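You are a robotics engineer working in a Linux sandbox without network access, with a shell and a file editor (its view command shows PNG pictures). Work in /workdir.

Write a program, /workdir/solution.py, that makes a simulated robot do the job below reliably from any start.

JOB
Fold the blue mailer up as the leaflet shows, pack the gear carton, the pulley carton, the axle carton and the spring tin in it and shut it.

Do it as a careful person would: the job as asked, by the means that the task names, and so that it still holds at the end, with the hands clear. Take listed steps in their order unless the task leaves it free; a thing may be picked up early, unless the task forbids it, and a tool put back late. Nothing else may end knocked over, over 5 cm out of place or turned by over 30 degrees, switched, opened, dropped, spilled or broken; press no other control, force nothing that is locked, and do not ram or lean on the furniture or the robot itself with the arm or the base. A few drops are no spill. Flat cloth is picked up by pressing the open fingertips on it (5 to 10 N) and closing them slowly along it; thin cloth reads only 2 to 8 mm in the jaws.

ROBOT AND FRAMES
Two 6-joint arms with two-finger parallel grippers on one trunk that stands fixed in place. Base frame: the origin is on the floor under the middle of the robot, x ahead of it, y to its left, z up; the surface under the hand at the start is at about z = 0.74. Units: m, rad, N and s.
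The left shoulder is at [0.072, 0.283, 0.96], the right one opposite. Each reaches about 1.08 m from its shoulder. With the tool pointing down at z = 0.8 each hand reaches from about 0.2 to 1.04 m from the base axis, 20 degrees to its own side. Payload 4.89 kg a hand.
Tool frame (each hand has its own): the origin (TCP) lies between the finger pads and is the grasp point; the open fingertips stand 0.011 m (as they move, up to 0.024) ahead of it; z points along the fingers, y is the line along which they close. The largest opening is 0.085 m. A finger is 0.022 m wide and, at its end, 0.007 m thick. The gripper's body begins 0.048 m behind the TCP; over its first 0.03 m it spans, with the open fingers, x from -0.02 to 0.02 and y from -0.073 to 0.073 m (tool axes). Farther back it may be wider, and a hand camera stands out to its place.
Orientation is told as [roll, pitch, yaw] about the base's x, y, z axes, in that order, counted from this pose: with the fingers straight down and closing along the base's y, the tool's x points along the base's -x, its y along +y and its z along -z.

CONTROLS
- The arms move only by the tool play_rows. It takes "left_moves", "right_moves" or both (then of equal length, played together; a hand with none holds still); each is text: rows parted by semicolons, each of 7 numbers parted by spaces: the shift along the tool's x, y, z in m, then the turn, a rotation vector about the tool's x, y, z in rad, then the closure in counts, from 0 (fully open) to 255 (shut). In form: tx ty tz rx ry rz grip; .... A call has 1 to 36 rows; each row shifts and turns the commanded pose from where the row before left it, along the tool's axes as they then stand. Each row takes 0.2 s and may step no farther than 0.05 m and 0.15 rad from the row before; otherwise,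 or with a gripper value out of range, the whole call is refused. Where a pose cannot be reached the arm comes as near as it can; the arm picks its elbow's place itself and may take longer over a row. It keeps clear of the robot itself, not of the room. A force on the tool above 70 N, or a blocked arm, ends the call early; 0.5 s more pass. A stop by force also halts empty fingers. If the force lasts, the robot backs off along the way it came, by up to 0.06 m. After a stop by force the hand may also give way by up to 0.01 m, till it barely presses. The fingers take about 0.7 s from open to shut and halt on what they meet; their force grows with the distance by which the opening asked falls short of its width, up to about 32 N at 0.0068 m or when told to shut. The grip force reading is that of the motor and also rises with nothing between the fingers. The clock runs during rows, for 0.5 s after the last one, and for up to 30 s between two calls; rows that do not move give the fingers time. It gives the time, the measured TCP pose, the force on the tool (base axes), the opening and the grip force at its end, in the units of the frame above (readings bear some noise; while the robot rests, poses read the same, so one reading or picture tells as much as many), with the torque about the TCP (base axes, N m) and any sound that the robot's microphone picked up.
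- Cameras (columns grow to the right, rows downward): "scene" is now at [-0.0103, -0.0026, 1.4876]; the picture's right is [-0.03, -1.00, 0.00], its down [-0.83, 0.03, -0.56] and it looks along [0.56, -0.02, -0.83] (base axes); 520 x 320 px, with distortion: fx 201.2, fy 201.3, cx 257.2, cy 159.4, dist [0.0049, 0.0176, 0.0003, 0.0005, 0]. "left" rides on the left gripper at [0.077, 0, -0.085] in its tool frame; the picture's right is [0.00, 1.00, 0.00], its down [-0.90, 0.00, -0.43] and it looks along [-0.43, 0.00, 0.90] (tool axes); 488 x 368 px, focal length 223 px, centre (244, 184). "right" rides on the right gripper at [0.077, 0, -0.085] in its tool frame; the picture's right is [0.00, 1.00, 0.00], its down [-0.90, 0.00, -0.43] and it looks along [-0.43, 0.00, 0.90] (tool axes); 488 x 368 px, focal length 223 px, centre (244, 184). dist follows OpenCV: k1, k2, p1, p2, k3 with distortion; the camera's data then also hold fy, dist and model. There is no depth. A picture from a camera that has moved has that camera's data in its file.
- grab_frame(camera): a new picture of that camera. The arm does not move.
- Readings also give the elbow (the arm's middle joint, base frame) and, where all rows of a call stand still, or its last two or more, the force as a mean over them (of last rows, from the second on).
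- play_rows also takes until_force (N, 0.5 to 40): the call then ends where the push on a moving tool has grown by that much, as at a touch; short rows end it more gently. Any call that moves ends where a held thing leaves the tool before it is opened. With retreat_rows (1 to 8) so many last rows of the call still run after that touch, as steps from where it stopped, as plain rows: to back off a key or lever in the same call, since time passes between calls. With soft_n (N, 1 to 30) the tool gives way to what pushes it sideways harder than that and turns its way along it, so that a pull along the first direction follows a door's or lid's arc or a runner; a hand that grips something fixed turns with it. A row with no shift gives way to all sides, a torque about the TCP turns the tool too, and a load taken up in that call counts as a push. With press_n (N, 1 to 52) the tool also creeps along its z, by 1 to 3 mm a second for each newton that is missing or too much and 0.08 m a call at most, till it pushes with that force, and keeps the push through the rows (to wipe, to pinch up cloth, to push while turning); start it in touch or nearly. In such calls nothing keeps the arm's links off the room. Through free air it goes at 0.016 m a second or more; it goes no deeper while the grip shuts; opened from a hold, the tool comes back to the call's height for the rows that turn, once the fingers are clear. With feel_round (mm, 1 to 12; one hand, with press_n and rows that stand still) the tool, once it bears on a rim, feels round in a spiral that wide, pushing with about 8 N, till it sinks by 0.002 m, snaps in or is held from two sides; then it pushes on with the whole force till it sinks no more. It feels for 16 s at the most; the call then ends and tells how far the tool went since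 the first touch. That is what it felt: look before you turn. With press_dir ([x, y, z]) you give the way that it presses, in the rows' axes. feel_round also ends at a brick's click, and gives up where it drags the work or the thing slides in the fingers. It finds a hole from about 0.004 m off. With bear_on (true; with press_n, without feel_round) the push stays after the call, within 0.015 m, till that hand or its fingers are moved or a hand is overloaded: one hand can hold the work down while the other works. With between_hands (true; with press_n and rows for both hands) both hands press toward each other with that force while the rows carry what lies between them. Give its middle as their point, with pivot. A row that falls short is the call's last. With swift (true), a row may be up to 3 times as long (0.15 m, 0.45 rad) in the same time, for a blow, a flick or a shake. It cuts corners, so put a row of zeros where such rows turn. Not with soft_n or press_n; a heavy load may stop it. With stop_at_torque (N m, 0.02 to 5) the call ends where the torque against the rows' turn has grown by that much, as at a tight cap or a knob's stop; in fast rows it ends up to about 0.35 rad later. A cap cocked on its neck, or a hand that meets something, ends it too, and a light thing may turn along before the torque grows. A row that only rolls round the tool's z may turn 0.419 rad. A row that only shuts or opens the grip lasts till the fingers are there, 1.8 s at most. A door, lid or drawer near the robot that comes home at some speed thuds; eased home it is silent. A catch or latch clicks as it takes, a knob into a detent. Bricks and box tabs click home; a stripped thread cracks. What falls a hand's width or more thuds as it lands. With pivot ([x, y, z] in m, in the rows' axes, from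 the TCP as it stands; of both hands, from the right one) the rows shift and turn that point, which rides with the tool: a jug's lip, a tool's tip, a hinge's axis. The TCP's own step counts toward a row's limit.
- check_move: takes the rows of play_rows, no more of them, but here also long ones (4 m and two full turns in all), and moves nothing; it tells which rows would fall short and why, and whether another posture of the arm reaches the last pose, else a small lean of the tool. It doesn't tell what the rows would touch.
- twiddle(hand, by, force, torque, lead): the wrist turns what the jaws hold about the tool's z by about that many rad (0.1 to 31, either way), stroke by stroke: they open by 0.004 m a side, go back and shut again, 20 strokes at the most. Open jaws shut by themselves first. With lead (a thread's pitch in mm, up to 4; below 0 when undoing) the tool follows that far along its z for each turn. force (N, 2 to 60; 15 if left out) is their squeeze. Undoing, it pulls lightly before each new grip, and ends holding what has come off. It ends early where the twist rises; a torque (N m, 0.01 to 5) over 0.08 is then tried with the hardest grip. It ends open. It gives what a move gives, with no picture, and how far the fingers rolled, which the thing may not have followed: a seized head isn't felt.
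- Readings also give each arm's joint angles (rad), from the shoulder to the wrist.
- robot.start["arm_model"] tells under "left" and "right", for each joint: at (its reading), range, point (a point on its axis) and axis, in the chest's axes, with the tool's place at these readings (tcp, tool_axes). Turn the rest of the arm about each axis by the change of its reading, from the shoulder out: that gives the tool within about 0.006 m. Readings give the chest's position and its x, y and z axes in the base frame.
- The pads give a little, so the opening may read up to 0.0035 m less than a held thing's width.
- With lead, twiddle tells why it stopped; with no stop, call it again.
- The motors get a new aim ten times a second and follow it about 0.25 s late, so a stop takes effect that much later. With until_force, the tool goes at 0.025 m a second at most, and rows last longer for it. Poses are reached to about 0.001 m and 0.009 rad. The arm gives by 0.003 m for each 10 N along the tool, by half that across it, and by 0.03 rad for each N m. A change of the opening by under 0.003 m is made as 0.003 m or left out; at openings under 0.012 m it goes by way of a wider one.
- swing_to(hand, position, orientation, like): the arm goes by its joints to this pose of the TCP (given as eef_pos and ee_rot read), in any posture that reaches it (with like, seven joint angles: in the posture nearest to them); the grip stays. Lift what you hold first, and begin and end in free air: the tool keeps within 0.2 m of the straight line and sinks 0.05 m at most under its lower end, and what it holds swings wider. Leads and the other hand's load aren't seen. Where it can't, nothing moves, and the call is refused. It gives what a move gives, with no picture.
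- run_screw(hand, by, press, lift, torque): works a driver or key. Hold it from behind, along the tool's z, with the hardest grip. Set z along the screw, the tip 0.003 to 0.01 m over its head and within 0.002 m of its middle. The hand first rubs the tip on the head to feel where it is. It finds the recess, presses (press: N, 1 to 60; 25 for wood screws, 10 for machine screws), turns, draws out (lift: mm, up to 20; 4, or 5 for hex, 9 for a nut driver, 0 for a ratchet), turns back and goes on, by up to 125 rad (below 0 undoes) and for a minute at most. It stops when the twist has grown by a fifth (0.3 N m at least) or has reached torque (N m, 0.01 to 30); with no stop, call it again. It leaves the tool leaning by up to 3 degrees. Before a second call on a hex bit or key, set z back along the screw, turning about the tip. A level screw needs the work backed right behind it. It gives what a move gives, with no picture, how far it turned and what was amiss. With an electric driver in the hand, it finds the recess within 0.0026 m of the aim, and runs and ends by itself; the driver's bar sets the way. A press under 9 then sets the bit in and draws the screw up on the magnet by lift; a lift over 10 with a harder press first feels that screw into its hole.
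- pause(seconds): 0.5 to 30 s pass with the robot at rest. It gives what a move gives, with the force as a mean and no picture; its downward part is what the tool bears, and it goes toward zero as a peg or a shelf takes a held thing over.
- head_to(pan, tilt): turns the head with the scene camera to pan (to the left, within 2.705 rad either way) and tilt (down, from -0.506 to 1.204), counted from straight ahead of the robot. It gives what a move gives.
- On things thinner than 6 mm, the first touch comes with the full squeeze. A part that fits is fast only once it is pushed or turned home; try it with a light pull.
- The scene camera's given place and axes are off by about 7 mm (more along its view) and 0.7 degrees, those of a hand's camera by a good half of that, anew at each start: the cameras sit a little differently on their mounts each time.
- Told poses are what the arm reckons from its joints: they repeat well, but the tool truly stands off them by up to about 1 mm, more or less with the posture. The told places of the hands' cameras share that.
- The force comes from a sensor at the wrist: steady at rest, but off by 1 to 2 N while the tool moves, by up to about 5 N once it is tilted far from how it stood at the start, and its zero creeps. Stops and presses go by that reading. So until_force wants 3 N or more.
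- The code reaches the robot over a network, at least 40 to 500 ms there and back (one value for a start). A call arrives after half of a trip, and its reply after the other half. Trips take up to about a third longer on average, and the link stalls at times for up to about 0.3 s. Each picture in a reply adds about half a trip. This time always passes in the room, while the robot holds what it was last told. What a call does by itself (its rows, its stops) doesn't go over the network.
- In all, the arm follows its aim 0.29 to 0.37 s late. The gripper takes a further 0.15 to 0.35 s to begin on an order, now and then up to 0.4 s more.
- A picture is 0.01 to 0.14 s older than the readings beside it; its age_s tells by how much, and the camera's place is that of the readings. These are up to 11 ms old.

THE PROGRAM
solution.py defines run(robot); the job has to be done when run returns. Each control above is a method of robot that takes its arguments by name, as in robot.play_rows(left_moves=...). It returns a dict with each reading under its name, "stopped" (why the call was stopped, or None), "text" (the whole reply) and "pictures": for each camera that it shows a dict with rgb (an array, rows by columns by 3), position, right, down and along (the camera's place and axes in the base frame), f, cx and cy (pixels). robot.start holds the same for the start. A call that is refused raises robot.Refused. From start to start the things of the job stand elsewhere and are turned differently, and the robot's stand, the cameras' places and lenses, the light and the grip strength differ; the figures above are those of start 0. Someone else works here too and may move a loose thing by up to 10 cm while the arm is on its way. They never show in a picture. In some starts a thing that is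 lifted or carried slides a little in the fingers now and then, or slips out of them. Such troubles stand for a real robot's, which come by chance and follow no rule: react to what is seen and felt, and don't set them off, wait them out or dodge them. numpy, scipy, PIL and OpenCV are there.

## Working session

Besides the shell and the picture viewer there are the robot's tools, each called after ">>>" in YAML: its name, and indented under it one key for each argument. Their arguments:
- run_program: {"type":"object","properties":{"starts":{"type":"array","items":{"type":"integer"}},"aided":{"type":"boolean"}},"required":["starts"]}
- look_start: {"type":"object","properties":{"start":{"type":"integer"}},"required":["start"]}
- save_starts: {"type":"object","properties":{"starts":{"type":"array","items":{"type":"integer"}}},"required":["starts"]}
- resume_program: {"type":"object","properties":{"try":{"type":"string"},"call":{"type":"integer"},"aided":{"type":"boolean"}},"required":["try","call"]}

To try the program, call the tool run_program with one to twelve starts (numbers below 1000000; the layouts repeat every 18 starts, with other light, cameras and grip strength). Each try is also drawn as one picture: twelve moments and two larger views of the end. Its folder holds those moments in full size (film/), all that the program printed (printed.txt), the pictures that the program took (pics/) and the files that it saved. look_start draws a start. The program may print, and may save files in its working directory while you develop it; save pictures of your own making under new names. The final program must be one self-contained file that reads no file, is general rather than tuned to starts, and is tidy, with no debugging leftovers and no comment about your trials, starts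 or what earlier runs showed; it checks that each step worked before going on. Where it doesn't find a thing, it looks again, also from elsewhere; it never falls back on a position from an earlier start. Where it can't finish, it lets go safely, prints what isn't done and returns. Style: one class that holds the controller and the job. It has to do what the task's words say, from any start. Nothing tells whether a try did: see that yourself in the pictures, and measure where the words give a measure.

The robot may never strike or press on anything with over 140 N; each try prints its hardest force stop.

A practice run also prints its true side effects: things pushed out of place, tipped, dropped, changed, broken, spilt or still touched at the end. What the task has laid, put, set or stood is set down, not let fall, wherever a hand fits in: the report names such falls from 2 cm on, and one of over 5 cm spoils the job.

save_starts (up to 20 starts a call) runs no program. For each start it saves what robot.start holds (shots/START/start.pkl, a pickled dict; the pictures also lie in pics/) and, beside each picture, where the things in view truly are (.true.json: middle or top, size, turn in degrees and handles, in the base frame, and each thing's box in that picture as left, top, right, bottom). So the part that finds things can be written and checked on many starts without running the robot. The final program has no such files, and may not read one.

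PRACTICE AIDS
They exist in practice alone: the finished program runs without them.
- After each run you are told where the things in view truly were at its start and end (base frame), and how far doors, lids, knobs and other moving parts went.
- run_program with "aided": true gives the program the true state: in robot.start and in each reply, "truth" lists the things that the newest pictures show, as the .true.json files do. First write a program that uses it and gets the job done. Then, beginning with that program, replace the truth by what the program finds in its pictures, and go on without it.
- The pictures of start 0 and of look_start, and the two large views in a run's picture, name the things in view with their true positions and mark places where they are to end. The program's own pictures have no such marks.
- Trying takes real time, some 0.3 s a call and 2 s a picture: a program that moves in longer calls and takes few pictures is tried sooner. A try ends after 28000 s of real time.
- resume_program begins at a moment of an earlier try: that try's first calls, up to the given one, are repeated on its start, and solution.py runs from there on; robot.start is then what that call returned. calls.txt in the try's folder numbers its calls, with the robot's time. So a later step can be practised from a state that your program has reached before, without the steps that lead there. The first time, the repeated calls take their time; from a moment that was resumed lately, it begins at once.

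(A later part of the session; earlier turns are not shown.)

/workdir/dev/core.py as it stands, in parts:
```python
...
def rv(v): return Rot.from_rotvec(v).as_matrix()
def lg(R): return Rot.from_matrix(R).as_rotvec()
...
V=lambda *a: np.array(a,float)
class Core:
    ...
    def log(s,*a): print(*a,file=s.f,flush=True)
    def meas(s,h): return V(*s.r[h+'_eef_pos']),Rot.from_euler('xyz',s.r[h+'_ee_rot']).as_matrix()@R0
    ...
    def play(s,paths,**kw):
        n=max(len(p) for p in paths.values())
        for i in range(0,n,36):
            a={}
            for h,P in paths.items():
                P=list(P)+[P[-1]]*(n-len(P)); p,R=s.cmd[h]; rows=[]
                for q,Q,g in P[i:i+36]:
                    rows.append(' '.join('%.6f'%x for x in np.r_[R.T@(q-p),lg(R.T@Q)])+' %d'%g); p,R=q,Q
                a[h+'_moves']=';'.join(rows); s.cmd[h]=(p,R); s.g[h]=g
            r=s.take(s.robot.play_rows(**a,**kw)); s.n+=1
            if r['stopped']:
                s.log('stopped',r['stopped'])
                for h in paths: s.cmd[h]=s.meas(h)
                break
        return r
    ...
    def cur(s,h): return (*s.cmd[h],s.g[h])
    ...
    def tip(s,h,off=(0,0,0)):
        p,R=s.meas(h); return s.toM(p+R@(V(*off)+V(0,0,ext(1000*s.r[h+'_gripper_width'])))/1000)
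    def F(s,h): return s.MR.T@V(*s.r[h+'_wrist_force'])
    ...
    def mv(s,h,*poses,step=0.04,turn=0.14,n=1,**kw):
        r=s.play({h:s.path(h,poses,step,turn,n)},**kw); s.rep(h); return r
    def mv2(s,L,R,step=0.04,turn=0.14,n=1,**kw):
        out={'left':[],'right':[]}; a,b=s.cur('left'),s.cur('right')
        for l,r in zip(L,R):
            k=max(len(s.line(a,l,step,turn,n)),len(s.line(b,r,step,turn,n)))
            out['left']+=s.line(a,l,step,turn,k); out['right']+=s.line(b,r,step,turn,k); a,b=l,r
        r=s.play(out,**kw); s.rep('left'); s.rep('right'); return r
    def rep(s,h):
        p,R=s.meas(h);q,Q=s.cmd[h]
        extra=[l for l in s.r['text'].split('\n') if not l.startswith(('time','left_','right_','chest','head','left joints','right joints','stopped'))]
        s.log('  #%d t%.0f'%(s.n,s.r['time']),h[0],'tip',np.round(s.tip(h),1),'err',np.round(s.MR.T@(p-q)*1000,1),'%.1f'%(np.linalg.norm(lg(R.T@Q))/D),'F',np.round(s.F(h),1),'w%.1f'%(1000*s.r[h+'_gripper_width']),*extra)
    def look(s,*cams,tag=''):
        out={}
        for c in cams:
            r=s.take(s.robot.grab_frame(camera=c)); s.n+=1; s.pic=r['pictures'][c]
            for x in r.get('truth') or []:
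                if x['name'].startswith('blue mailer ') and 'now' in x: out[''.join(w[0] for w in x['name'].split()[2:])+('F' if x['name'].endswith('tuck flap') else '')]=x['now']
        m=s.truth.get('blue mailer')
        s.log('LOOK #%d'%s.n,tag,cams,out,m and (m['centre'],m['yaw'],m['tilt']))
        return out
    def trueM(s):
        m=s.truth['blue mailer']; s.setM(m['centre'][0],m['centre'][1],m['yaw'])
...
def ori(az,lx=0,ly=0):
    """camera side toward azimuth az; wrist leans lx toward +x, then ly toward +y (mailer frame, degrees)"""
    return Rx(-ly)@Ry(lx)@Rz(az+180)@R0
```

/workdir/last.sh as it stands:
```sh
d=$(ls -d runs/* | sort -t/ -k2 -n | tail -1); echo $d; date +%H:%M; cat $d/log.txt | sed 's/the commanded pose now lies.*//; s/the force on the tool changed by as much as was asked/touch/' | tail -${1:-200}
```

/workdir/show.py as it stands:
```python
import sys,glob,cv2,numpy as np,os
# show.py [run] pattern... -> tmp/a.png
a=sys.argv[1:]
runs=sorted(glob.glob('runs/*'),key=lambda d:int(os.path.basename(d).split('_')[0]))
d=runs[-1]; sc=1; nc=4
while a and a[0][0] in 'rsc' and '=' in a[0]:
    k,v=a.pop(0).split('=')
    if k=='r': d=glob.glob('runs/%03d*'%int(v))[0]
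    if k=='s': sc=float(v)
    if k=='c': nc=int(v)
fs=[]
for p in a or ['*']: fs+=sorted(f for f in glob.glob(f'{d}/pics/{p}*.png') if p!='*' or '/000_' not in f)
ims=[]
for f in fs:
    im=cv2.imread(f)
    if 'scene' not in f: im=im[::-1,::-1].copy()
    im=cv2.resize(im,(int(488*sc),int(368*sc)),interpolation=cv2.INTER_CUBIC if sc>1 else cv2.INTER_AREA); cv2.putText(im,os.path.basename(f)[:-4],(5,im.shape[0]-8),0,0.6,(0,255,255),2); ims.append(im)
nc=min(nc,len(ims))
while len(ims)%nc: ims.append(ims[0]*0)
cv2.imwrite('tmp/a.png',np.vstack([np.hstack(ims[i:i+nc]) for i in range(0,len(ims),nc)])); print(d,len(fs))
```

View /workdir/tmp/a.png

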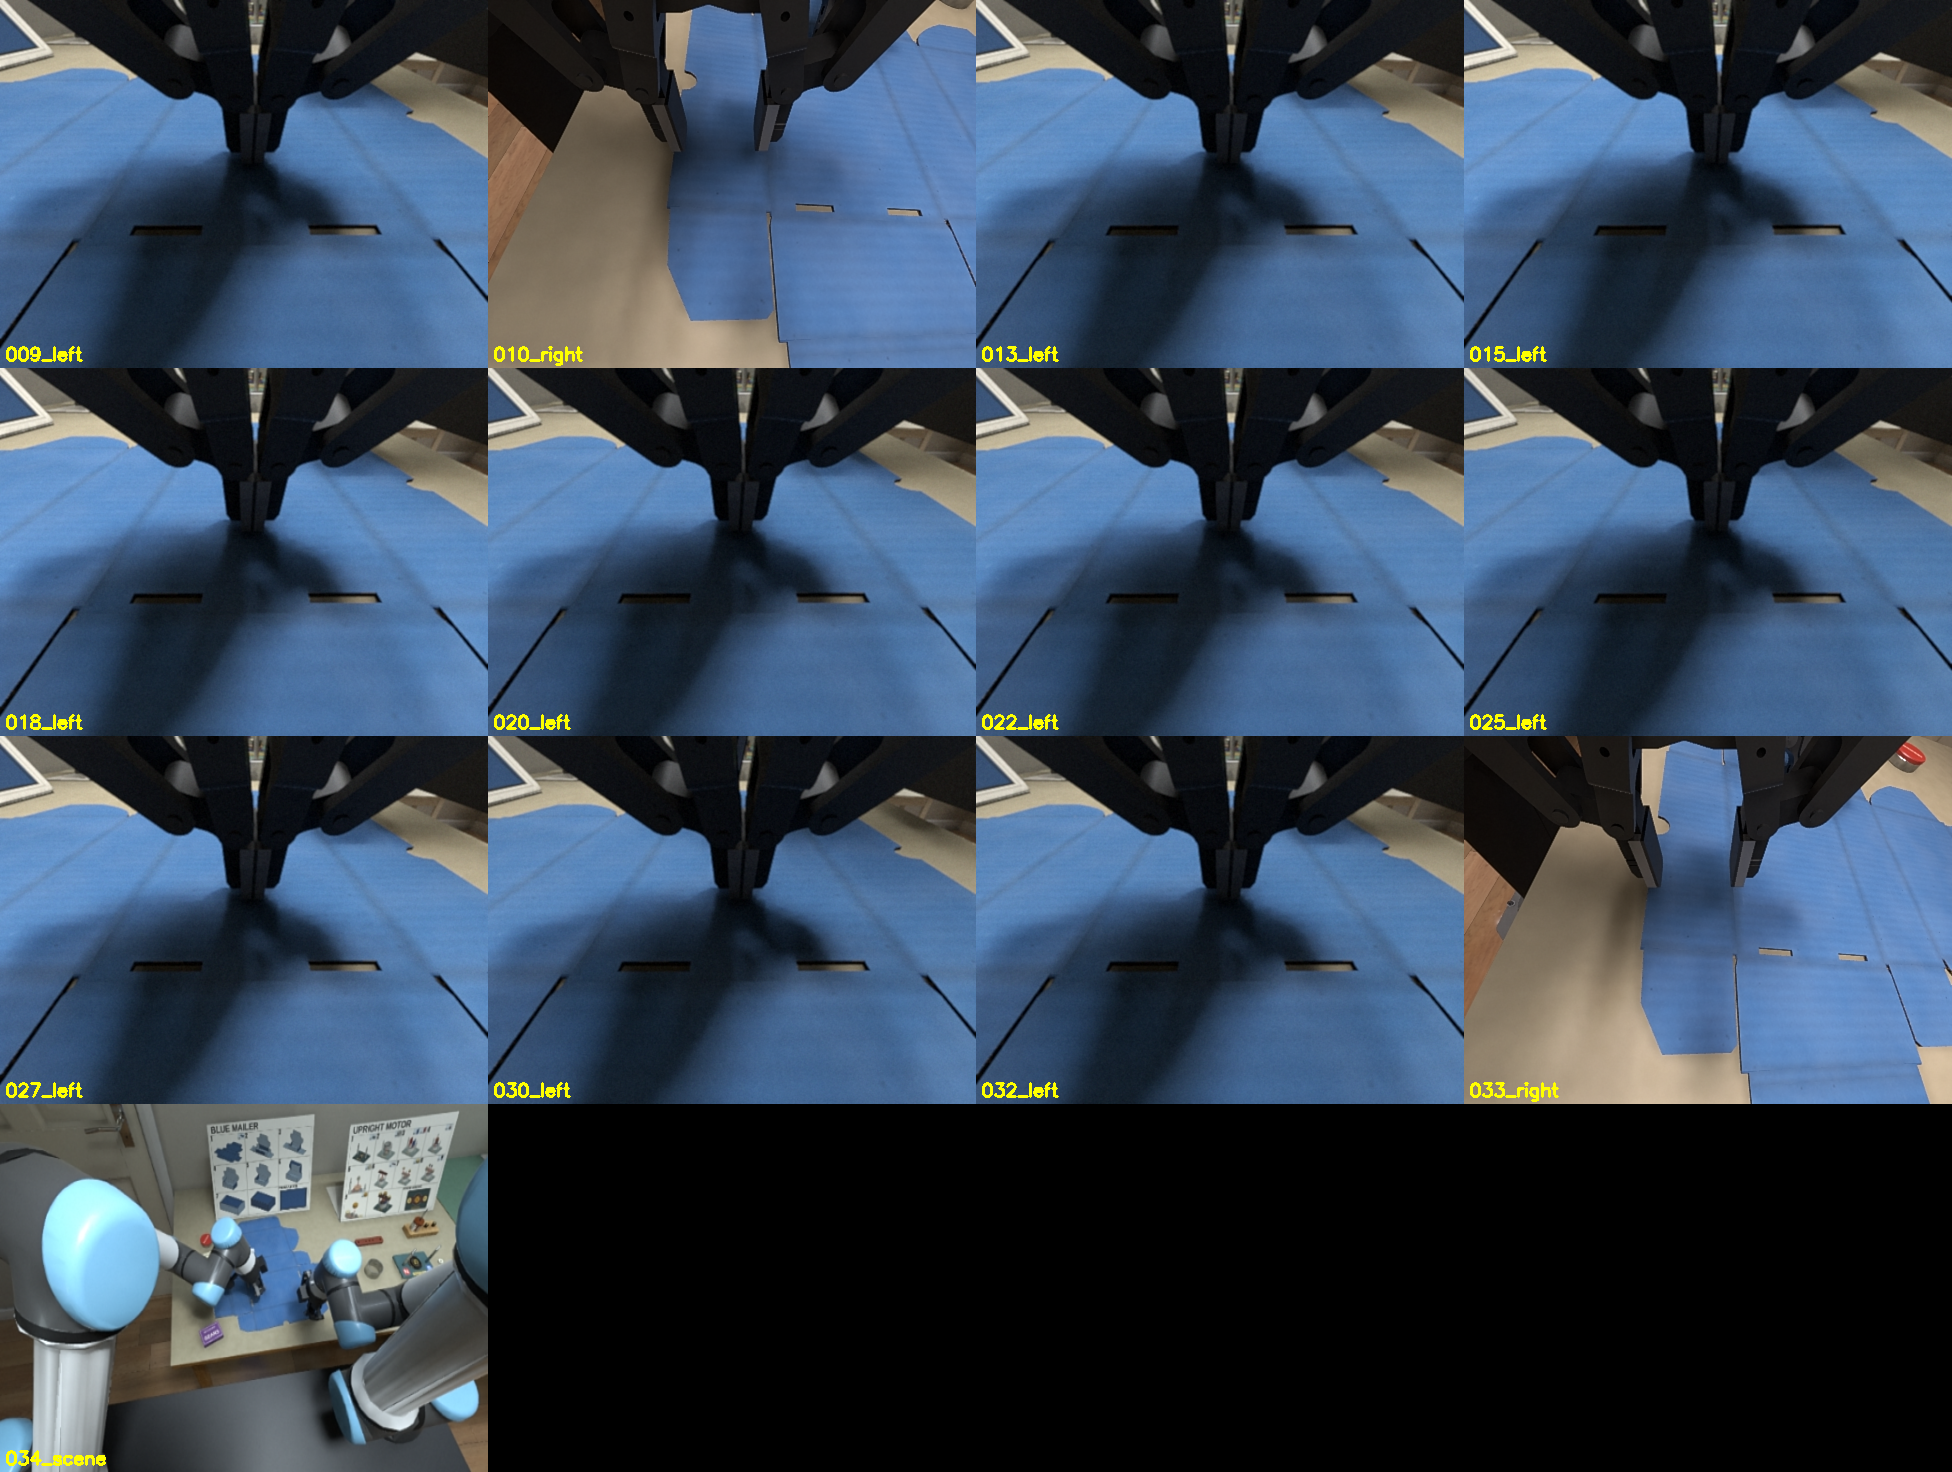

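```bash
cd /workdir; python3 - <<'E'
s=open('dev/core.py').read()
s=s.replace("""            if r['stopped']:
                s.log('stopped',r['stopped'])
""","""            odd={k:v for k,v in r.items() if not k.startswith(('left_','right_','left joints','right joints','chest','head')) and k not in ('stopped','text','time','truth','pictures')}
            odd=[l for l in r['text'].split('\\n') if not l.startswith(('time','left_e','left_w','left_m','left_g','left_j','right_e','right_w','right_m','right_g','right_j','chest','head','left joints','right joints'))]
            if odd: s.log('   !',*odd)
            if r['stopped'] or 'reach' in r['text']:
""")
s=s.replace(",*extra)",")")
open('dev/core.py','w').write(s)
E
cat dev/core.py dev/e2.py > solution.py
```

```text
(no output)
```

>>> run_program:
  starts: [10]
  aided: true

```text
start 10: the program ran to its end; ended at 34 s after 29 calls; force stops 0; side effects: mailer is still touched; picture: runs/006_start10/film.png
truly, at the start (base frame, m): blue mailer middle [0.585, -0.127, 0.741], turned -53.0 degrees; gear carton middle [0.314, -0.01, 0.749], turned 73.0 degrees; blue mailer inside top [0.589, -0.124, 0.743], turned -53.0 degrees; pulley carton middle [0.357, 0.105, 0.749], turned -82.0 degrees; axle carton middle [0.559, 0.129, 0.748], turned -146.0 degrees; spring tin middle [0.44, 0.225, 0.749], turned -146.0 degrees; blue mailer front wall middle [0.512, -0.183, 0.741], turned to 0.0 degrees (shut 90.0, open 0.0); blue mailer right front ear middle [0.593, -0.288, 0.741], turned to -0.0 degrees (shut 90.0, open 0.0); blue mailer left front ear middle [0.432, -0.077, 0.741], turned to -0.0 degrees (shut 90.0, open 0.0); blue mailer right outer wall middle [0.671, -0.238, 0.741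], turned to 0.0 degrees (shut 90.0, open 0.0); blue mailer left outer wall middle [0.5, -0.016, 0.741], turned to 0.0 degrees (shut 90.0, open 0.0); blue mailer back wall middle [0.659, -0.07, 0.741], turned to -0.0 degrees (shut 90.0, open 0.0); blue mailer left lid wing middle [0.66, 0.081, 0.741], turned to 0.0 degrees (shut 90.0, open 0.0); blue mailer right wall top middle [0.692, -0.266, 0.741], turned to 0.0 degrees (shut 90.0, open 0.0); blue mailer left wall top middle [0.479, 0.012, 0.741], turned to 0.0 degrees (shut 90.0, open 0.0); blue mailer left back ear middle [0.578, 0.034, 0.741], turned to 0.0 degrees (shut 90.0, open 0.0)
truly, at the end (base frame, m): blue mailer middle [0.587, -0.125, 0.741], turned -52.0 degrees; gear carton middle [0.314, -0.01, 0.749], turned 73.0 degrees; blue mailer inside top [0.59, -0.122, 0.743], turned -52.0 degrees; pulley carton middle [0.357, 0.105, 0.749], turned -82.0 degrees; spring tin middle [0.44, 0.225, 0.749], turned -146.0 degrees; blue mailer left outer wall middle [0.502, -0.014, 0.741], turned to 0.0 degrees (shut 90.0, open 0.0); blue mailer right front ear middle [0.596, -0.286, 0.742], turned to 0.0 degrees (shut 90.0, open 0.0); blue mailer front wall middle [0.514, -0.182, 0.741], turned to 0.0 degrees (shut 90.0, open 0.0); blue mailer back wall middle [0.661, -0.068, 0.741], turned to -0.0 degrees (shut 90.0, open 0.0); blue mailer left wall top middle [0.48, 0.013, 0.741], turned to -0.0 degrees (shut 90.0, open 0.0); blue mailer left front ear middle [0.434, -0.076, 0.742], turned to 0.0 degrees (shut 90.0, open 0.0); blue mailer left back ear middle [0.579, 0.036, 0.742], turned to 0.0 degrees (shut 90.0, open 0.0); blue mailer left inner wall middle [0.459, 0.04, 0.741], turned to 0.0 degrees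 (shut 90.0, open 0.0); blue mailer right outer wall middle [0.673, -0.236, 0.741], turned to -0.0 degrees (shut 90.0, open 0.0); blue mailer right wall top middle [0.695, -0.263, 0.741], turned to -0.0 degrees (shut 90.0, open 0.0); blue mailer lid middle [0.733, -0.012, 0.741], turned to 0.0 degrees (shut 90.0, open 0.0)
truly, parts that move: blue mailer front wall turns from 90 (shut) to 0 (open) degrees: 0 at the start, 0 to 0 on the way, 0 at the end; blue mailer right front ear turns from 90 (shut) to 0 (open) degrees: -0 at the start, -0 to -0 on the way, 0 at the end; blue mailer left front ear turns from 90 (shut) to 0 (open) degrees: -0 at the start, -0 to -0 on the way, 0 at the end; blue mailer right outer wall turns from 90 (shut) to 0 (open) degrees: 0 at the start, 0 to 0 on the way, -0 at the end; blue mailer left outer wall turns from 90 (shut) to 0 (open) degrees: 0 at the start, 0 to 0 on the way, 0 at the end; blue mailer back wall turns from 90 (shut) to 0 (open) degrees: -0 at the start, -0 to -0 on the way, -0 at the end; blue mailer left lid wing turns from 90 (shut) to 0 (open) degrees: 0 at the start, 0 to 0 on the way, 0 at the end; blue mailer right wall top turns from 90 (shut) to 0 (open) degrees: 0 at the start, 0 to 0 on the way, -0 at the end
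```

```bash
cd /workdir; sh last.sh | cut -c1-220; python3 show.py s=0.7 c=5
```

```text
runs/006_start10
15:58
  #1 t5 l tip [-50.1  -0.3  19.5] err [ 0.  -0.3 -0.1] 0.3 F [-0.2 -0.1  1. ] w0.0
  #1 t5 r tip [  69.8 -112.3   18.1] err [-0.3 -0.2  0.3] 0.1 F [ 0.5  0.1 -0.2] w40.2
   ! stopped in row 7 (left hand): touch; 
  #2 t7 l tip [-49.7   0.2   7.1] err [0. 0. 0.] 0.0 F [0.6 0.1 1.2] w0.0
  #3 t8 l tip [-49.8   0.2   6.8] err [-0.1 -0.   3.7] 0.1 F [-1.3 -0.4  9.1] w0.0
   ! stopped in row 7 (right hand): touch; 
  #4 t10 r tip [  69.8 -112.1    3.4] err [0. 0. 0.] 0.0 F [0.5 0.2 0.8] w40.2
table 0.5831890212644186
  #5 t11 r tip [  69.8 -112.1    3.5] err [-0.2  0.1 -0.4] 0.1 F [0.2 0.1 0.1] w40.2
   ! stopped in row 9 (right hand): touch; 
  #6 t13 r tip [ 70.5 -98.6   5.6] err [0. 0. 0.] 0.0 F [-0.6  0.2  1.8] w40.2
edge [  70.5035 -118.41      2.7832]
LOOK #8  ('left', 'right') {'rfe': 0.0, 'fw': -0.0, 'low': 0.0, 'bw': -0.0, 'lwt': -0.0, 'lfe': 0.0, 'lbe': 0.0, 'row': 0.0, 'liw': -0.0, 'rwt': -0.0} ([0.587, -0.125, 0.742], -52.0, 0)
  #9 t15 r tip [ 70.5 -98.4   5.2] err [ 0.4 -0.4  1.3] 0.3 F [ 1.4 -2.6  6.9] w40.6
  #10 t16 r tip [ 69.5 -98.4  12.1] err [-0.4 -0.8 -2.2] 0.1 F [ 1.2 -0.1 -0.4] w40.2
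LOOK #11 10 ('left',) {'rfe': 0.0, 'fw': -0.0, 'low': 0.0, 'bw': -0.0, 'lwt': -0.0, 'lfe': 0.0, 'lbe': 0.0, 'row': 0.0, 'liw': -0.0, 'rwt': -0.0} ([0.587, -0.125, 0.741], -52.0, 0)
  #12 t18 r tip [ 70.1 -96.4  22.9] err [ 0.1 -0.6 -1.6] 0.2 F [ 1.5  0.1 -0.7] w40.2
LOOK #13 20 ('left',) {'rfe': 0.0, 'fw': 0.0, 'low': 0.0, 'bw': -0.0, 'lwt': -0.0, 'lfe': 0.0, 'lbe': 0.0, 'row': 0.0, 'liw': -0.0, 'rwt': -0.0} ([0.587, -0.125, 0.741], -52.0, 0)
  #14 t20 r tip [ 69.8 -93.2  32.1] err [-0.1 -0.4 -1.7] 0.4 F [ 1.2 -0.4  0. ] w40.2
LOOK #15 30 ('left',) {'rfe': 0.0, 'low': 0.0, 'fw': 0.0, 'bw': -0.0, 'lwt': -0.0, 'lfe': 0.0, 'lbe': 0.0, 'row': 0.0, 'liw': -0.0, 'rwt': -0.0} ([0.587, -0.125, 0.742], -52.0, 0)
  #16 t22 r tip [ 69.7 -82.8  44.9] err [-0.3 -1.2 -2. ] 0.2 F [ 0.9 -0.4  0. ] w40.2
LOOK #17 45 ('left',) {'low': 0.0, 'rfe': 0.0, 'fw': 0.0, 'bw': -0.0, 'lwt': -0.0, 'lfe': 0.0, 'lbe': 0.0, 'row': 0.0, 'liw': -0.0, 'rwt': -0.0} ([0.587, -0.125, 0.742], -52.0, 0)
  #18 t24 r tip [  69.1 -118.8   37.5] err [-0.9 -1.  -2.5] 0.2 F [ 0.9 -0.6 -0.2] w40.2
LOOK #19 released ('left',) {'low': 0.0, 'rfe': 0.0, 'fw': 0.0, 'bw': -0.0, 'lwt': -0.0, 'lfe': 0.0, 'lbe': 0.0, 'liw': -0.0, 'row': 0.0, 'rwt': -0.0} ([0.587, -0.125, 0.741], -52.0, 0)
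  #20 t26 r tip [ 69.5 -72.5  52.7] err [-0.5 -1.2 -2.1] 0.2 F [ 1.2 -0.4  0. ] w40.2
LOOK #21 60 ('left',) {'low': 0.0, 'rfe': 0.0, 'fw': 0.0, 'bw': -0.0, 'lwt': -0.0, 'lfe': 0.0, 'lbe': 0.0, 'row': 0.0, 'liw': -0.0, 'rwt': -0.0} ([0.587, -0.125, 0.741], -52.0, 0)
  #22 t28 r tip [  69.7 -118.5   38.1] err [-0.3 -0.7 -1.9] 0.1 F [ 1.  -0.7 -0.6] w40.2
LOOK #23 released ('left',) {'low': 0.0, 'rfe': 0.0, 'fw': 0.0, 'bw': -0.0, 'lwt': -0.0, 'lfe': 0.0, 'lbe': 0.0, 'liw': -0.0, 'row': 0.0, 'rwt': -0.0} ([0.587, -0.125, 0.741], -52.0, 0)
  #24 t31 r tip [ 69.7 -46.6  59.9] err [-0.3 -0.3 -1.6] 0.2 F [ 1.2 -0.5  0.1] w40.2
LOOK #25 90 ('left',) {'low': 0.0, 'rfe': 0.0, 'fw': 0.0, 'bw': -0.0, 'lwt': -0.0, 'lfe': 0.0, 'lbe': 0.0, 'row': 0.0, 'rwt': -0.0, 'liw': -0.0} ([0.587, -0.125, 0.741], -52.0, 0)
  #26 t34 r tip [  69.4 -118.4   38. ] err [-0.6 -0.6 -2. ] 0.1 F [ 1.  -0.4 -0.1] w40.2
LOOK #27 released ('left',) {'low': 0.0, 'rfe': 0.0, 'fw': 0.0, 'bw': -0.0, 'lwt': -0.0, 'lfe': 0.0, 'lbe': 0.0, 'liw': 0.0, 'row': 0.0, 'rwt': -0.0} ([0.587, -0.125, 0.741], -52.0, 0)
LOOK #29  ('right', 'scene') {'low': 0.0, 'rfe': 0.0, 'fw': 0.0, 'bw': -0.0, 'lwt': -0.0, 'lfe': 0.0, 'lbe': 0.0, 'liw': 0.0, 'row': -0.0, 'rwt': -0.0, 'l': 0.0} ([0.587, -0.125, 0.741], -52.0, 0)
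runs/006_start10 13
```

```bash
cd /workdir; python3 - <<'E'
s=open('dev/core.py').read()
s=s.replace("""                for h in paths: s.cmd[h]=s.meas(h)
""","""                import re
                m=re.search(r'row (\\d+)',r['stopped'] or '')
                for h in paths:
                    if m and 'lies on the row' in r['stopped']:
                        P=[start[h]]+list(paths[h])[i:]; k=min(int(m.group(1)),len(P)-1); (p,R,*_),(q,Q,*_)=P[k-1],P[k]
                        mp,mR=s.meas(h); d=q-p
                        u=np.clip((mp-p)@d/(d@d),-3,1) if d@d>1e-10 else 1
                        s.cmd[h]=(p+u*d,R@rv(lg(R.T@Q)*np.clip(u,0,1)))
                    else: s.cmd[h]=s.meas(h)
""")
s=s.replace("            a={}\n","            a={}; start=dict(s.cmd)\n")
s=s.replace("s.log('LOOK #%d'%s.n,tag,cams,out,","s.log('LOOK #%d'%s.n,tag,cams,{k:v for k,v in out.items() if abs(v)>0.5},")
s=s.replace("    def trueM(s):","""    def down(s,h,f=4,d=0.025):
        return s.mv(h,(s.cmd[h][0]-V(0,0,d),s.cmd[h][1],s.g[h]),step=0.003,until_force=f)
    def shift(s,h,d,**kw):
        return s.mv(h,(s.cmd[h][0]+s.MR@V(*d)/1000,s.cmd[h][1],s.g[h]),**kw)
    def trueM(s):""")
open('dev/core.py','w').write(s)
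E
cat > dev/e2.py <<'E'
def run(robot):
    s=Core(robot); s.trueM(); L,R='left','right'
    RL=ori(90,0,20); X=30
    s.mv2([s.P((X,50,120),RL),s.P((X,50,15),RL,0,(11,0,0))],[s.P((X,-132,120),ori(0))]*2)
    s.down(L); s.shift(L,(0,0,-8))
    for name,RR,w,off in [('pad',ori(0),40,(0,20,0)),('xface',ori(-90),0,(-11,0,0)),('outer',ori(0),0,(0,-7,0))]:
        s.log(name)
        s.mv(R,s.P((X,-132,40),RR,w,off),s.P((X,-132,12),RR,w,off))
        s.down(R); z=s.tip(R,off)[2]; s.log('table',z)
        s.mv(R,s.P((X,-127,z),RR,w,off))
        f0=s.F(R)
        for i in range(10):
            s.shift(R,(0,0.7,0))
            if f0[1]-s.F(R)[1]>4.5: break
        t=s.tip(R,off); s.log('edge',t)
        r=62.5
        p0=s.cmd[R][0]
        for a in (4,8,14,20,26):
            s.mv(R,(p0+s.MR@V(0,r*(1-np.cos(a*D)),r*np.sin(a*D))/1000,*s.cur(R)[1:]),n=2)
        s.look(R,tag=name)
        s.shift(R,(0,-15,0)); s.look(R)
E
cat dev/core.py dev/e2.py > solution.py
```

```text
(no output)
```

>>> run_program:
  starts: [10]
  aided: true

```text
start 10: the program ran to its end; ended at 81 s after 66 calls; force stops 0; side effects: mailer is still touched; picture: runs/007_start10/film.png
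truly, at the start (base frame, m): blue mailer middle [0.585, -0.127, 0.741], turned -53.0 degrees; gear carton middle [0.314, -0.01, 0.749], turned 73.0 degrees; blue mailer inside top [0.589, -0.124, 0.743], turned -53.0 degrees; pulley carton middle [0.357, 0.105, 0.749], turned -82.0 degrees; axle carton middle [0.559, 0.129, 0.748], turned -146.0 degrees; spring tin middle [0.44, 0.225, 0.749], turned -146.0 degrees; blue mailer front wall middle [0.512, -0.183, 0.741], turned to 0.0 degrees (shut 90.0, open 0.0); blue mailer right front ear middle [0.593, -0.288, 0.741], turned to -0.0 degrees (shut 90.0, open 0.0); blue mailer left front ear middle [0.432, -0.077, 0.741], turned to -0.0 degrees (shut 90.0, open 0.0); blue mailer right outer wall middle [0.671, -0.238, 0.741], turned to 0.0 degrees (shut 90.0, open 0.0); blue mailer left outer wall middle [0.5, -0.016, 0.741], turned to 0.0 degrees (shut 90.0, open 0.0); blue mailer back wall middle [0.659, -0.07, 0.741], turned to -0.0 degrees (shut 90.0, open 0.0); blue mailer left lid wing middle [0.66, 0.081, 0.741], turned to 0.0 degrees (shut 90.0, open 0.0); blue mailer right wall top middle [0.692, -0.266, 0.741], turned to 0.0 degrees (shut 90.0, open 0.0); blue mailer left wall top middle [0.479, 0.012, 0.741], turned to 0.0 degrees (shut 90.0, open 0.0); blue mailer left back ear middle [0.578, 0.034, 0.741], turned to 0.0 degrees (shut 90.0, open 0.0)
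truly, at the end (base frame, m): blue mailer middle [0.588, -0.125, 0.741], turned -52.0 degrees; gear carton middle [0.314, -0.01, 0.749], turned 73.0 degrees; blue mailer inside top [0.592, -0.122, 0.743], turned -52.0 degrees; pulley carton middle [0.357, 0.105, 0.749], turned -82.0 degrees; axle carton middle [0.559, 0.129, 0.748], turned -146.0 degrees; spring tin middle [0.44, 0.225, 0.749], turned -146.0 degrees; blue mailer back wall middle [0.662, -0.068, 0.741], turned to -0.0 degrees (shut 90.0, open 0.0); blue mailer front wall middle [0.515, -0.181, 0.741], turned to 0.0 degrees (shut 90.0, open 0.0); blue mailer right back ear middle [0.742, -0.174, 0.742], turned to 0.0 degrees (shut 90.0, open 0.0); blue mailer right outer wall middle [0.674, -0.236, 0.742], turned to 0.0 degrees (shut 90.0, open 0.0); blue mailer right front ear middle [0.596, -0.286, 0.741], turned to -0.0 degrees (shut 90.0, open 0.0); blue mailer lid middle [0.735, -0.012, 0.741], turned to -0.0 degrees (shut 90.0, open 0.0); blue mailer right wall top middle [0.695, -0.263, 0.742], turned to -0.0 degrees (shut 90.0, open 0.0); blue mailer right lid wing middle [0.809, -0.107, 0.742], turned to 0.0 degrees (shut 90.0, open 0.0); blue mailer left back ear middle [0.58, 0.036, 0.741], turned to 0.0 degrees (shut 90.0, open 0.0); blue mailer left front ear middle [0.435, -0.076, 0.741], turned to -0.0 degrees (shut 90.0, open 0.0)
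truly, parts that move: blue mailer front wall turns from 90 (shut) to 0 (open) degrees: 0 at the start, 0 to 0 on the way, 0 at the end; blue mailer right front ear turns from 90 (shut) to 0 (open) degrees: -0 at the start, -0 to -0 on the way, -0 at the end; blue mailer left front ear turns from 90 (shut) to 0 (open) degrees: -0 at the start, -0 to -0 on the way, -0 at the end; blue mailer right outer wall turns from 90 (shut) to 0 (open) degrees: 0 at the start, 0 to 0 on the way, 0 at the end; blue mailer left outer wall turns from 90 (shut) to 0 (open) degrees: 0 at the start, 0 to 0 on the way, 0 at the end; blue mailer back wall turns from 90 (shut) to 0 (open) degrees: -0 at the start, -0 to -0 on the way, -0 at the end; blue mailer left lid wing turns from 90 (shut) to 0 (open) degrees: 0 at the start, 0 to 0 on the way, 0 at the end; blue mailer right wall top turns from 90 (shut) to 0 (open) degrees: 0 at the start, 0 to 0 on the way, -0 at the end
```

```bash
cd /workdir; sh last.sh | cut -c1-220; python3 show.py c=3
```

```text
runs/007_start10
16:03
  #1 t5 l tip [30.5 39.4 18.3] err [ 0.5 -0.2 -0.5] 0.2 F [-0.3 -0.1  1. ] w0.0
  #1 t5 r tip [  29.9 -132.3  119.8] err [ 0.  -0.3 -0.2] 0.2 F [-0.5  0.4 -0.4] w0.0
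   ! stopped in row 7 (left hand): touch; 
  #2 t7 l tip [30.  39.4  6.2] err [ 0.  -0.2  0. ] 0.1 F [0.3 0.3 1.9] w0.0
  #3 t8 l tip [30.  39.4  5.8] err [ 0.  -0.2  7.6] 0.1 F [-4.7 -1.9 17.1] w0.0
pad
  #4 t10 r tip [  29.7 -112.2   12.4] err [-0.2 -0.2  0.3] 0.2 F [-0.5  0.5  0.3] w40.2
   ! stopped in row 6 (right hand): touch; 
  #5 t12 r tip [  29.  -112.4    2.8] err [-0.9 -0.4  0. ] 0.2 F [-0.5 -0.8  1.2] w40.2
table 2.7115766435125144
  #6 t13 r tip [  29.9 -107.6    2.7] err [-0.  -0.6 -0.1] 0.2 F [-0.2 -1.1  1.7] w40.2
  #7 t14 r tip [  29.8 -106.5    3.1] err [-0.2 -0.2  0.3] 0.2 F [-0.2 -0.8  0.1] w40.2
  #8 t15 r tip [  29.8 -106.5    3.1] err [-0.2 -0.9  0.3] 0.2 F [-0.1 -0.7  0.4] w40.2
  #9 t16 r tip [  29.6 -105.2    2.6] err [-0.4 -0.3 -0.2] 0.3 F [ 0.1 -0.9  1.6] w40.2
  #10 t17 r tip [  29.5 -105.3    2.8] err [-0.4 -1.1  0. ] 0.2 F [-0.7  0.1  0.1] w40.2
  #11 t18 r tip [  29.6 -104.     2.8] err [-0.3 -0.5  0. ] 0.3 F [ 0.6 -1.4  1.8] w40.2
  #12 t19 r tip [  29.6 -103.3    2.9] err [-0.3 -0.6  0.1] 0.3 F [-1.2 -1.7  2.1] w40.2
  #13 t20 r tip [  29.5 -103.4    2.9] err [-0.4 -1.3  0.1] 0.3 F [-1.3 -1.7  2.3] w40.2
  #14 t21 r tip [  29.6 -101.8    2.9] err [-0.3 -0.4  0.1] 0.2 F [-0.4 -0.4  0. ] w40.2
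  #15 t22 r tip [  29.6 -101.9    2.9] err [-0.3 -1.2  0.1] 0.2 F [-0.3 -0.3 -0.2] w40.2
  #16 t23 r tip [  29.7 -100.6    2.8] err [-0.2 -0.6  0. ] 0.1 F [-0.5 -1.8  2. ] w40.2
edge [  29.6949 -120.5678    2.7515]
  #17 t24 r tip [ 29.8 -99.9   6.6] err [-0.1 -0.1 -0.5] 0.2 F [-0.6  0.1 -0.8] w40.2
  #18 t26 r tip [  29.6 -100.    11.7] err [-0.3 -0.6  0.2] 0.2 F [-0.2  0.1 -0.6] w40.2
  #19 t27 r tip [ 29.2 -98.7  17.6] err [-0.7 -0.6 -0.3] 0.2 F [-0.5  0.1 -0.6] w40.2
  #20 t28 r tip [ 29.4 -96.5  23.9] err [-0.5 -0.2 -0.3] 0.2 F [-0.4  0.  -0.8] w40.2
  #21 t29 r tip [ 29.8 -94.   29.9] err [-0.1 -0.4 -0.3] 0.2 F [ 0.   0.  -1.1] w40.2
LOOK #22 pad ('right',) {} ([0.586, -0.127, 0.741], -53.0, 0)
  #23 t31 r tip [  29.9 -109.1   29.8] err [-0.  -0.4 -0.4] 0.3 F [-0.5  0.3 -0.3] w40.2
LOOK #24  ('right',) {} ([0.586, -0.127, 0.741], -53.0, 0)
xface
  #25 t34 r tip [  29.6 -143.1   11.9] err [-0.4 -0.1 -0.1] 0.1 F [-0.7 -0.2  0.1] w0.0
   ! stopped in row 7 (right hand): touch; 
  #26 t36 r tip [  29.6 -143.3   -0.4] err [-0.4 -0.3  0. ] 0.0 F [-0.8  0.7 -0.3] w0.0
table -0.39999999999995595
  #27 t38 r tip [  29.4 -137.9   -0.5] err [-0.6  0.1 -0.1] 0.0 F [-0.2  0.  -0.3] w0.0
  #28 t38 r tip [  29.5 -137.8   -0.5] err [-0.5 -0.5 -0.1] 0.0 F [-0.1 -0.2 -0.3] w0.0
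  #29 t40 r tip [  29.4 -136.6   -0.4] err [-0.6 -0.   0. ] 0.0 F [-1.   0.2 -0.4] w0.0
  #30 t40 r tip [  29.4 -136.6   -0.4] err [-0.6 -0.7  0. ] 0.0 F [-0.9 -0.1 -0.2] w0.0
  #31 t42 r tip [  29.9 -135.7   -0.3] err [-0.1 -0.5  0.1] 0.0 F [-0.5 -0.2 -0.1] w0.0
  #32 t43 r tip [  29.7 -134.4   -0.5] err [-0.3  0.1 -0.1] 0.0 F [-0.9 -0.3 -0.5] w0.0
  #33 t44 r tip [  29.7 -134.4   -0.5] err [-0.3 -0.6 -0.1] 0.0 F [-1.3 -0.  -0.5] w0.0
  #34 t45 r tip [  29.5 -133.2   -0.6] err [-0.5 -0.1 -0.2] 0.0 F [-0.9 -0.1 -0.3] w0.0
  #35 t46 r tip [  29.5 -133.2   -0.6] err [-0.5 -0.8 -0.2] 0.0 F [-1.3 -0.  -0.2] w0.0
  #36 t47 r tip [  29.9 -132.2   -0.2] err [-0.1 -0.5  0.2] 0.0 F [-0.9 -0.4 -0.3] w0.0
  #37 t48 r tip [  29.7 -131.2   -0.3] err [-0.3 -0.2  0.1] 0.0 F [-0.7 -0.4  0.3] w0.0
edge [  29.7196 -120.2078   -0.3   ]
  #38 t49 r tip [  29.8 -130.9    3.9] err [-0.2 -0.1 -0.1] 0.1 F [-0.7 -0.3 -0.7] w0.0
  #39 t50 r tip [  29.9 -131.     8. ] err [-0.1 -0.6 -0.3] 0.0 F [-0.3  0.4  0. ] w0.0
  #40 t52 r tip [  29.4 -129.3   14.5] err [-0.6 -0.2 -0.2] 0.0 F [-0.4  0.3 -0.6] w0.0
  #41 t53 r tip [  29.8 -127.    20.9] err [-0.2  0.2 -0.1] 0.0 F [ 0.1  0.5 -0.4] w0.0
  #42 t54 r tip [  30.2 -125.1   26.6] err [ 0.2 -0.4 -0.4] 0.0 F [-0.7  0.8 -0.4] w0.0
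LOOK #43 xface ('right',) {} ([0.588, -0.125, 0.741], -52.0, 0)
  #44 t55 r tip [  29.6 -139.7   26.8] err [-0.4 -0.1 -0.2] 0.1 F [ 0.2 -0.  -0.1] w0.0
LOOK #45  ('right',) {} ([0.588, -0.125, 0.741], -52.0, 0)
outer
  #46 t59 r tip [  29.5 -139.1   12. ] err [-0.5 -0.1  0. ] 0.1 F [-0.3  0.3 -0.6] w0.0
   ! stopped in row 7 (right hand): touch; 
  #47 t61 r tip [  29.8 -139.3   -0.3] err [-0.2 -0.3  0. ] 0.0 F [-0.4  0.3  0.4] w0.0
table -0.29999999999996696
  #48 t62 r tip [  29.7 -134.2   -0.3] err [-0.3 -0.2  0. ] 0.0 F [-0.5 -0.1  0.2] w0.0
  #49 t63 r tip [  29.5 -133.    -0.4] err [-0.5  0.3 -0.1] 0.0 F [-0.3  0.4  0. ] w0.0
  #50 t64 r tip [  29.5 -132.9   -0.4] err [-0.5 -0.3 -0.1] 0.0 F [-0.2 -0.1  0. ] w0.0
  #51 t66 r tip [  30.  -132.4   -0.5] err [-0.  -0.5 -0.2] 0.0 F [-0.8 -0.3 -0.1] w0.0
  #52 t66 r tip [  29.1 -131.4   -0.4] err [-0.9 -0.2 -0.1] 0.0 F [ 0.4 -0.   0. ] w0.0
  #53 t68 r tip [  29.8 -130.6   -0.2] err [-0.2 -0.1  0.1] 0.0 F [-0.6 -0.3  0.1] w0.0
  #54 t69 r tip [  29.8 -130.6   -0.2] err [-0.2 -0.8  0.1] 0.0 F [-0.5 -0.1  0.1] w0.0
  #55 t70 r tip [  29.7 -129.4   -0.2] err [-0.3 -0.3  0.1] 0.0 F [ 0.2  0.3 -0.3] w0.0
  #56 t71 r tip [  29.4 -128.    -0.3] err [-0.6  0.4  0. ] 0.0 F [-0.3 -0.2 -1.2] w0.0
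  #57 t72 r tip [  29.4 -128.    -0.3] err [-0.6 -0.3  0. ] 0.0 F [-0.2 -0.4 -1.1] w0.0
  #58 t73 r tip [  30.  -127.    -0.5] err [-0.  -0.  -0.2] 0.0 F [-0.5  0.3 -1.1] w0.0
edge [  29.9886 -120.0284   -0.5   ]
  #59 t74 r tip [  29.5 -126.7    3.7] err [-0.5  0.1 -0.4] 0.1 F [-0.4 -0.2 -0.8] w0.0
  #60 t75 r tip [  29.4 -126.7    7.8] err [-0.6 -0.3 -0.6] 0.0 F [ 0.  -0.8 -0.2] w0.0
  #61 t76 r tip [  29.8 -125.7   14.8] err [-0.2 -0.6 -0. ] 0.1 F [-0.8 -0.  -0.4] w0.0
  #62 t78 r tip [  29.3 -123.2   20.6] err [-0.7 -0.  -0.5] 0.1 F [-0.1 -0.2  0.3] w0.0
  #63 t79 r tip [  29.7 -120.9   27. ] err [-0.3 -0.3 -0.1] 0.0 F [-0.4  0.  -0.6] w0.0
LOOK #64 outer ('right',) {} ([0.588, -0.125, 0.741], -52.0, 0)
  #65 t80 r tip [  29.7 -135.3   27. ] err [-0.3  0.3 -0.1] 0.1 F [-0.3  0.5 -0.1] w0.0
LOOK #66  ('right',) {} ([0.588, -0.125, 0.741], -52.0, 0)
runs/007_start10 6
```

```bash
cd /workdir; python3 - <<'E'
s=open('dev/core.py').read()
s=s.replace("""'w%.1f'%(1000*s.r[h+'_gripper_width']))""","""'w%.1f'%(1000*s.r[h+'_gripper_width']),'oF',np.round(s.F('left' if h=='right' else 'right'),1))""")
s=s.replace("    def trueM(s):","""    def bear(s,h,f=20):
        d=s.cmd[h][1].T@V(0,0,-1)
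        r=s.mv(h,s.cur(h),n=4,press_n=f,press_dir=[float(x) for x in d],bear_on=True); return r
    def trueM(s):""")
open('dev/core.py','w').write(s)
E
cat > dev/e2.py <<'E'
def run(robot):
    s=Core(robot); s.trueM(); L,R='left','right'
    RL=ori(90,0,20); X=30
    s.mv2([s.P((X,50,120),RL),s.P((X,50,15),RL,0,(11,0,0))],[s.P((X,-132,120),ori(0))]*2)
    s.down(L); s.bear(L,20); s.log(s.r['text'][-400:])
    for name,RR,w,off in [('xface',ori(-90),0,(-11,0,0)),('outer',ori(0),0,(0,-7,0)),('pad',ori(0,0,-8),40,(0,20,0))]:
        s.log(name)
        s.mv(R,s.P((X,-132,40),RR,w,off),s.P((X,-132,12),RR,w,off))
        s.down(R); z=s.tip(R,off)[2]; s.log('table',z)
        s.mv(R,s.P((X,-127,z),RR,w,off))
        f0=s.F(R)
        for i in range(6):
            s.shift(R,(0,1.2,0))
            if f0[1]-s.F(R)[1]>4.5: break
        t=s.tip(R,off); s.log('edge',t)
        r=62.5
        p0=s.cmd[R][0]
        for a in (4,8,14,20,26):
            s.mv(R,(p0+s.MR@V(0,r*(1-np.cos(a*D)),r*np.sin(a*D))/1000,*s.cur(R)[1:]),n=2)
        s.look(R,tag=name)
        s.shift(R,(0,-15,0)); s.look(R)
E
cat dev/core.py dev/e2.py > solution.py
```

```text
(no output)
```

>>> run_program:
  starts: [10]
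  aided: true

```text
start 10: the program ran to its end; ended at 68 s after 53 calls; force stops 0; side effects: mailer is still touched; picture: runs/008_start10/film.png
truly, at the start (base frame, m): blue mailer middle [0.585, -0.127, 0.741], turned -53.0 degrees; gear carton middle [0.314, -0.01, 0.749], turned 73.0 degrees; blue mailer inside top [0.589, -0.124, 0.743], turned -53.0 degrees; pulley carton middle [0.357, 0.105, 0.749], turned -82.0 degrees; axle carton middle [0.559, 0.129, 0.748], turned -146.0 degrees; spring tin middle [0.44, 0.225, 0.749], turned -146.0 degrees; blue mailer front wall middle [0.512, -0.183, 0.741], turned to 0.0 degrees (shut 90.0, open 0.0); blue mailer right front ear middle [0.593, -0.288, 0.741], turned to -0.0 degrees (shut 90.0, open 0.0); blue mailer left front ear middle [0.432, -0.077, 0.741], turned to -0.0 degrees (shut 90.0, open 0.0); blue mailer right outer wall middle [0.671, -0.238, 0.741], turned to 0.0 degrees (shut 90.0, open 0.0); blue mailer left outer wall middle [0.5, -0.016, 0.741], turned to 0.0 degrees (shut 90.0, open 0.0); blue mailer back wall middle [0.659, -0.07, 0.741], turned to -0.0 degrees (shut 90.0, open 0.0); blue mailer left lid wing middle [0.66, 0.081, 0.741], turned to 0.0 degrees (shut 90.0, open 0.0); blue mailer right wall top middle [0.692, -0.266, 0.741], turned to 0.0 degrees (shut 90.0, open 0.0); blue mailer left wall top middle [0.479, 0.012, 0.741], turned to 0.0 degrees (shut 90.0, open 0.0); blue mailer left back ear middle [0.578, 0.034, 0.741], turned to 0.0 degrees (shut 90.0, open 0.0)
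truly, at the end (base frame, m): blue mailer middle [0.588, -0.126, 0.741], turned -53.0 degrees; gear carton middle [0.314, -0.01, 0.749], turned 73.0 degrees; blue mailer inside top [0.591, -0.124, 0.743], turned -53.0 degrees; pulley carton middle [0.357, 0.105, 0.749], turned -82.0 degrees; axle carton middle [0.559, 0.129, 0.748], turned -146.0 degrees; spring tin middle [0.44, 0.225, 0.749], turned -146.0 degrees; blue mailer back wall middle [0.662, -0.07, 0.742], turned to 0.1 degrees (shut 90.0, open 0.0); blue mailer front wall middle [0.514, -0.182, 0.742], turned to -0.0 degrees (shut 90.0, open 0.0); blue mailer right back ear middle [0.741, -0.177, 0.742], turned to 0.1 degrees (shut 90.0, open 0.0); blue mailer right front ear middle [0.595, -0.287, 0.742], turned to 0.2 degrees (shut 90.0, open 0.0); blue mailer right outer wall middle [0.672, -0.238, 0.742], turned to 0.2 degrees (shut 90.0, open 0.0); blue mailer lid middle [0.735, -0.015, 0.742], turned to 0.0 degrees (shut 90.0, open 0.0); blue mailer right wall top middle [0.693, -0.266, 0.742], turned to -0.0 degrees (shut 90.0, open 0.0); blue mailer right lid wing middle [0.808, -0.111, 0.742], turned to 0.0 degrees (shut 90.0, open 0.0); blue mailer left front ear middle [0.435, -0.076, 0.742], turned to -0.0 degrees (shut 90.0, open 0.0); blue mailer left back ear middle [0.581, 0.035, 0.742], turned to 0.0 degrees (shut 90.0, open 0.0)
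truly, parts that move: blue mailer front wall turns from 90 (shut) to 0 (open) degrees: 0 at the start, 0 to 10.6 on the way, -0 at the end; blue mailer right front ear turns from 90 (shut) to 0 (open) degrees: -0 at the start, -0 to 0.2 on the way, 0.2 at the end; blue mailer left front ear turns from 90 (shut) to 0 (open) degrees: -0 at the start, -0 to -0 on the way, -0 at the end; blue mailer right outer wall turns from 90 (shut) to 0 (open) degrees: 0 at the start, 0 to 0.7 on the way, 0.2 at the end; blue mailer left outer wall turns from 90 (shut) to 0 (open) degrees: 0 at the start, 0 to 0 on the way, 0 at the end; blue mailer back wall turns from 90 (shut) to 0 (open) degrees: -0 at the start, -0 to 4.9 on the way, 0.1 at the end; blue mailer left lid wing turns from 90 (shut) to 0 (open) degrees: 0 at the start, 0 to 0 on the way, 0 at the end; blue mailer right wall top turns from 90 (shut) to 0 (open) degrees: 0 at the start, 0 to 0 on the way, -0 at the end
```

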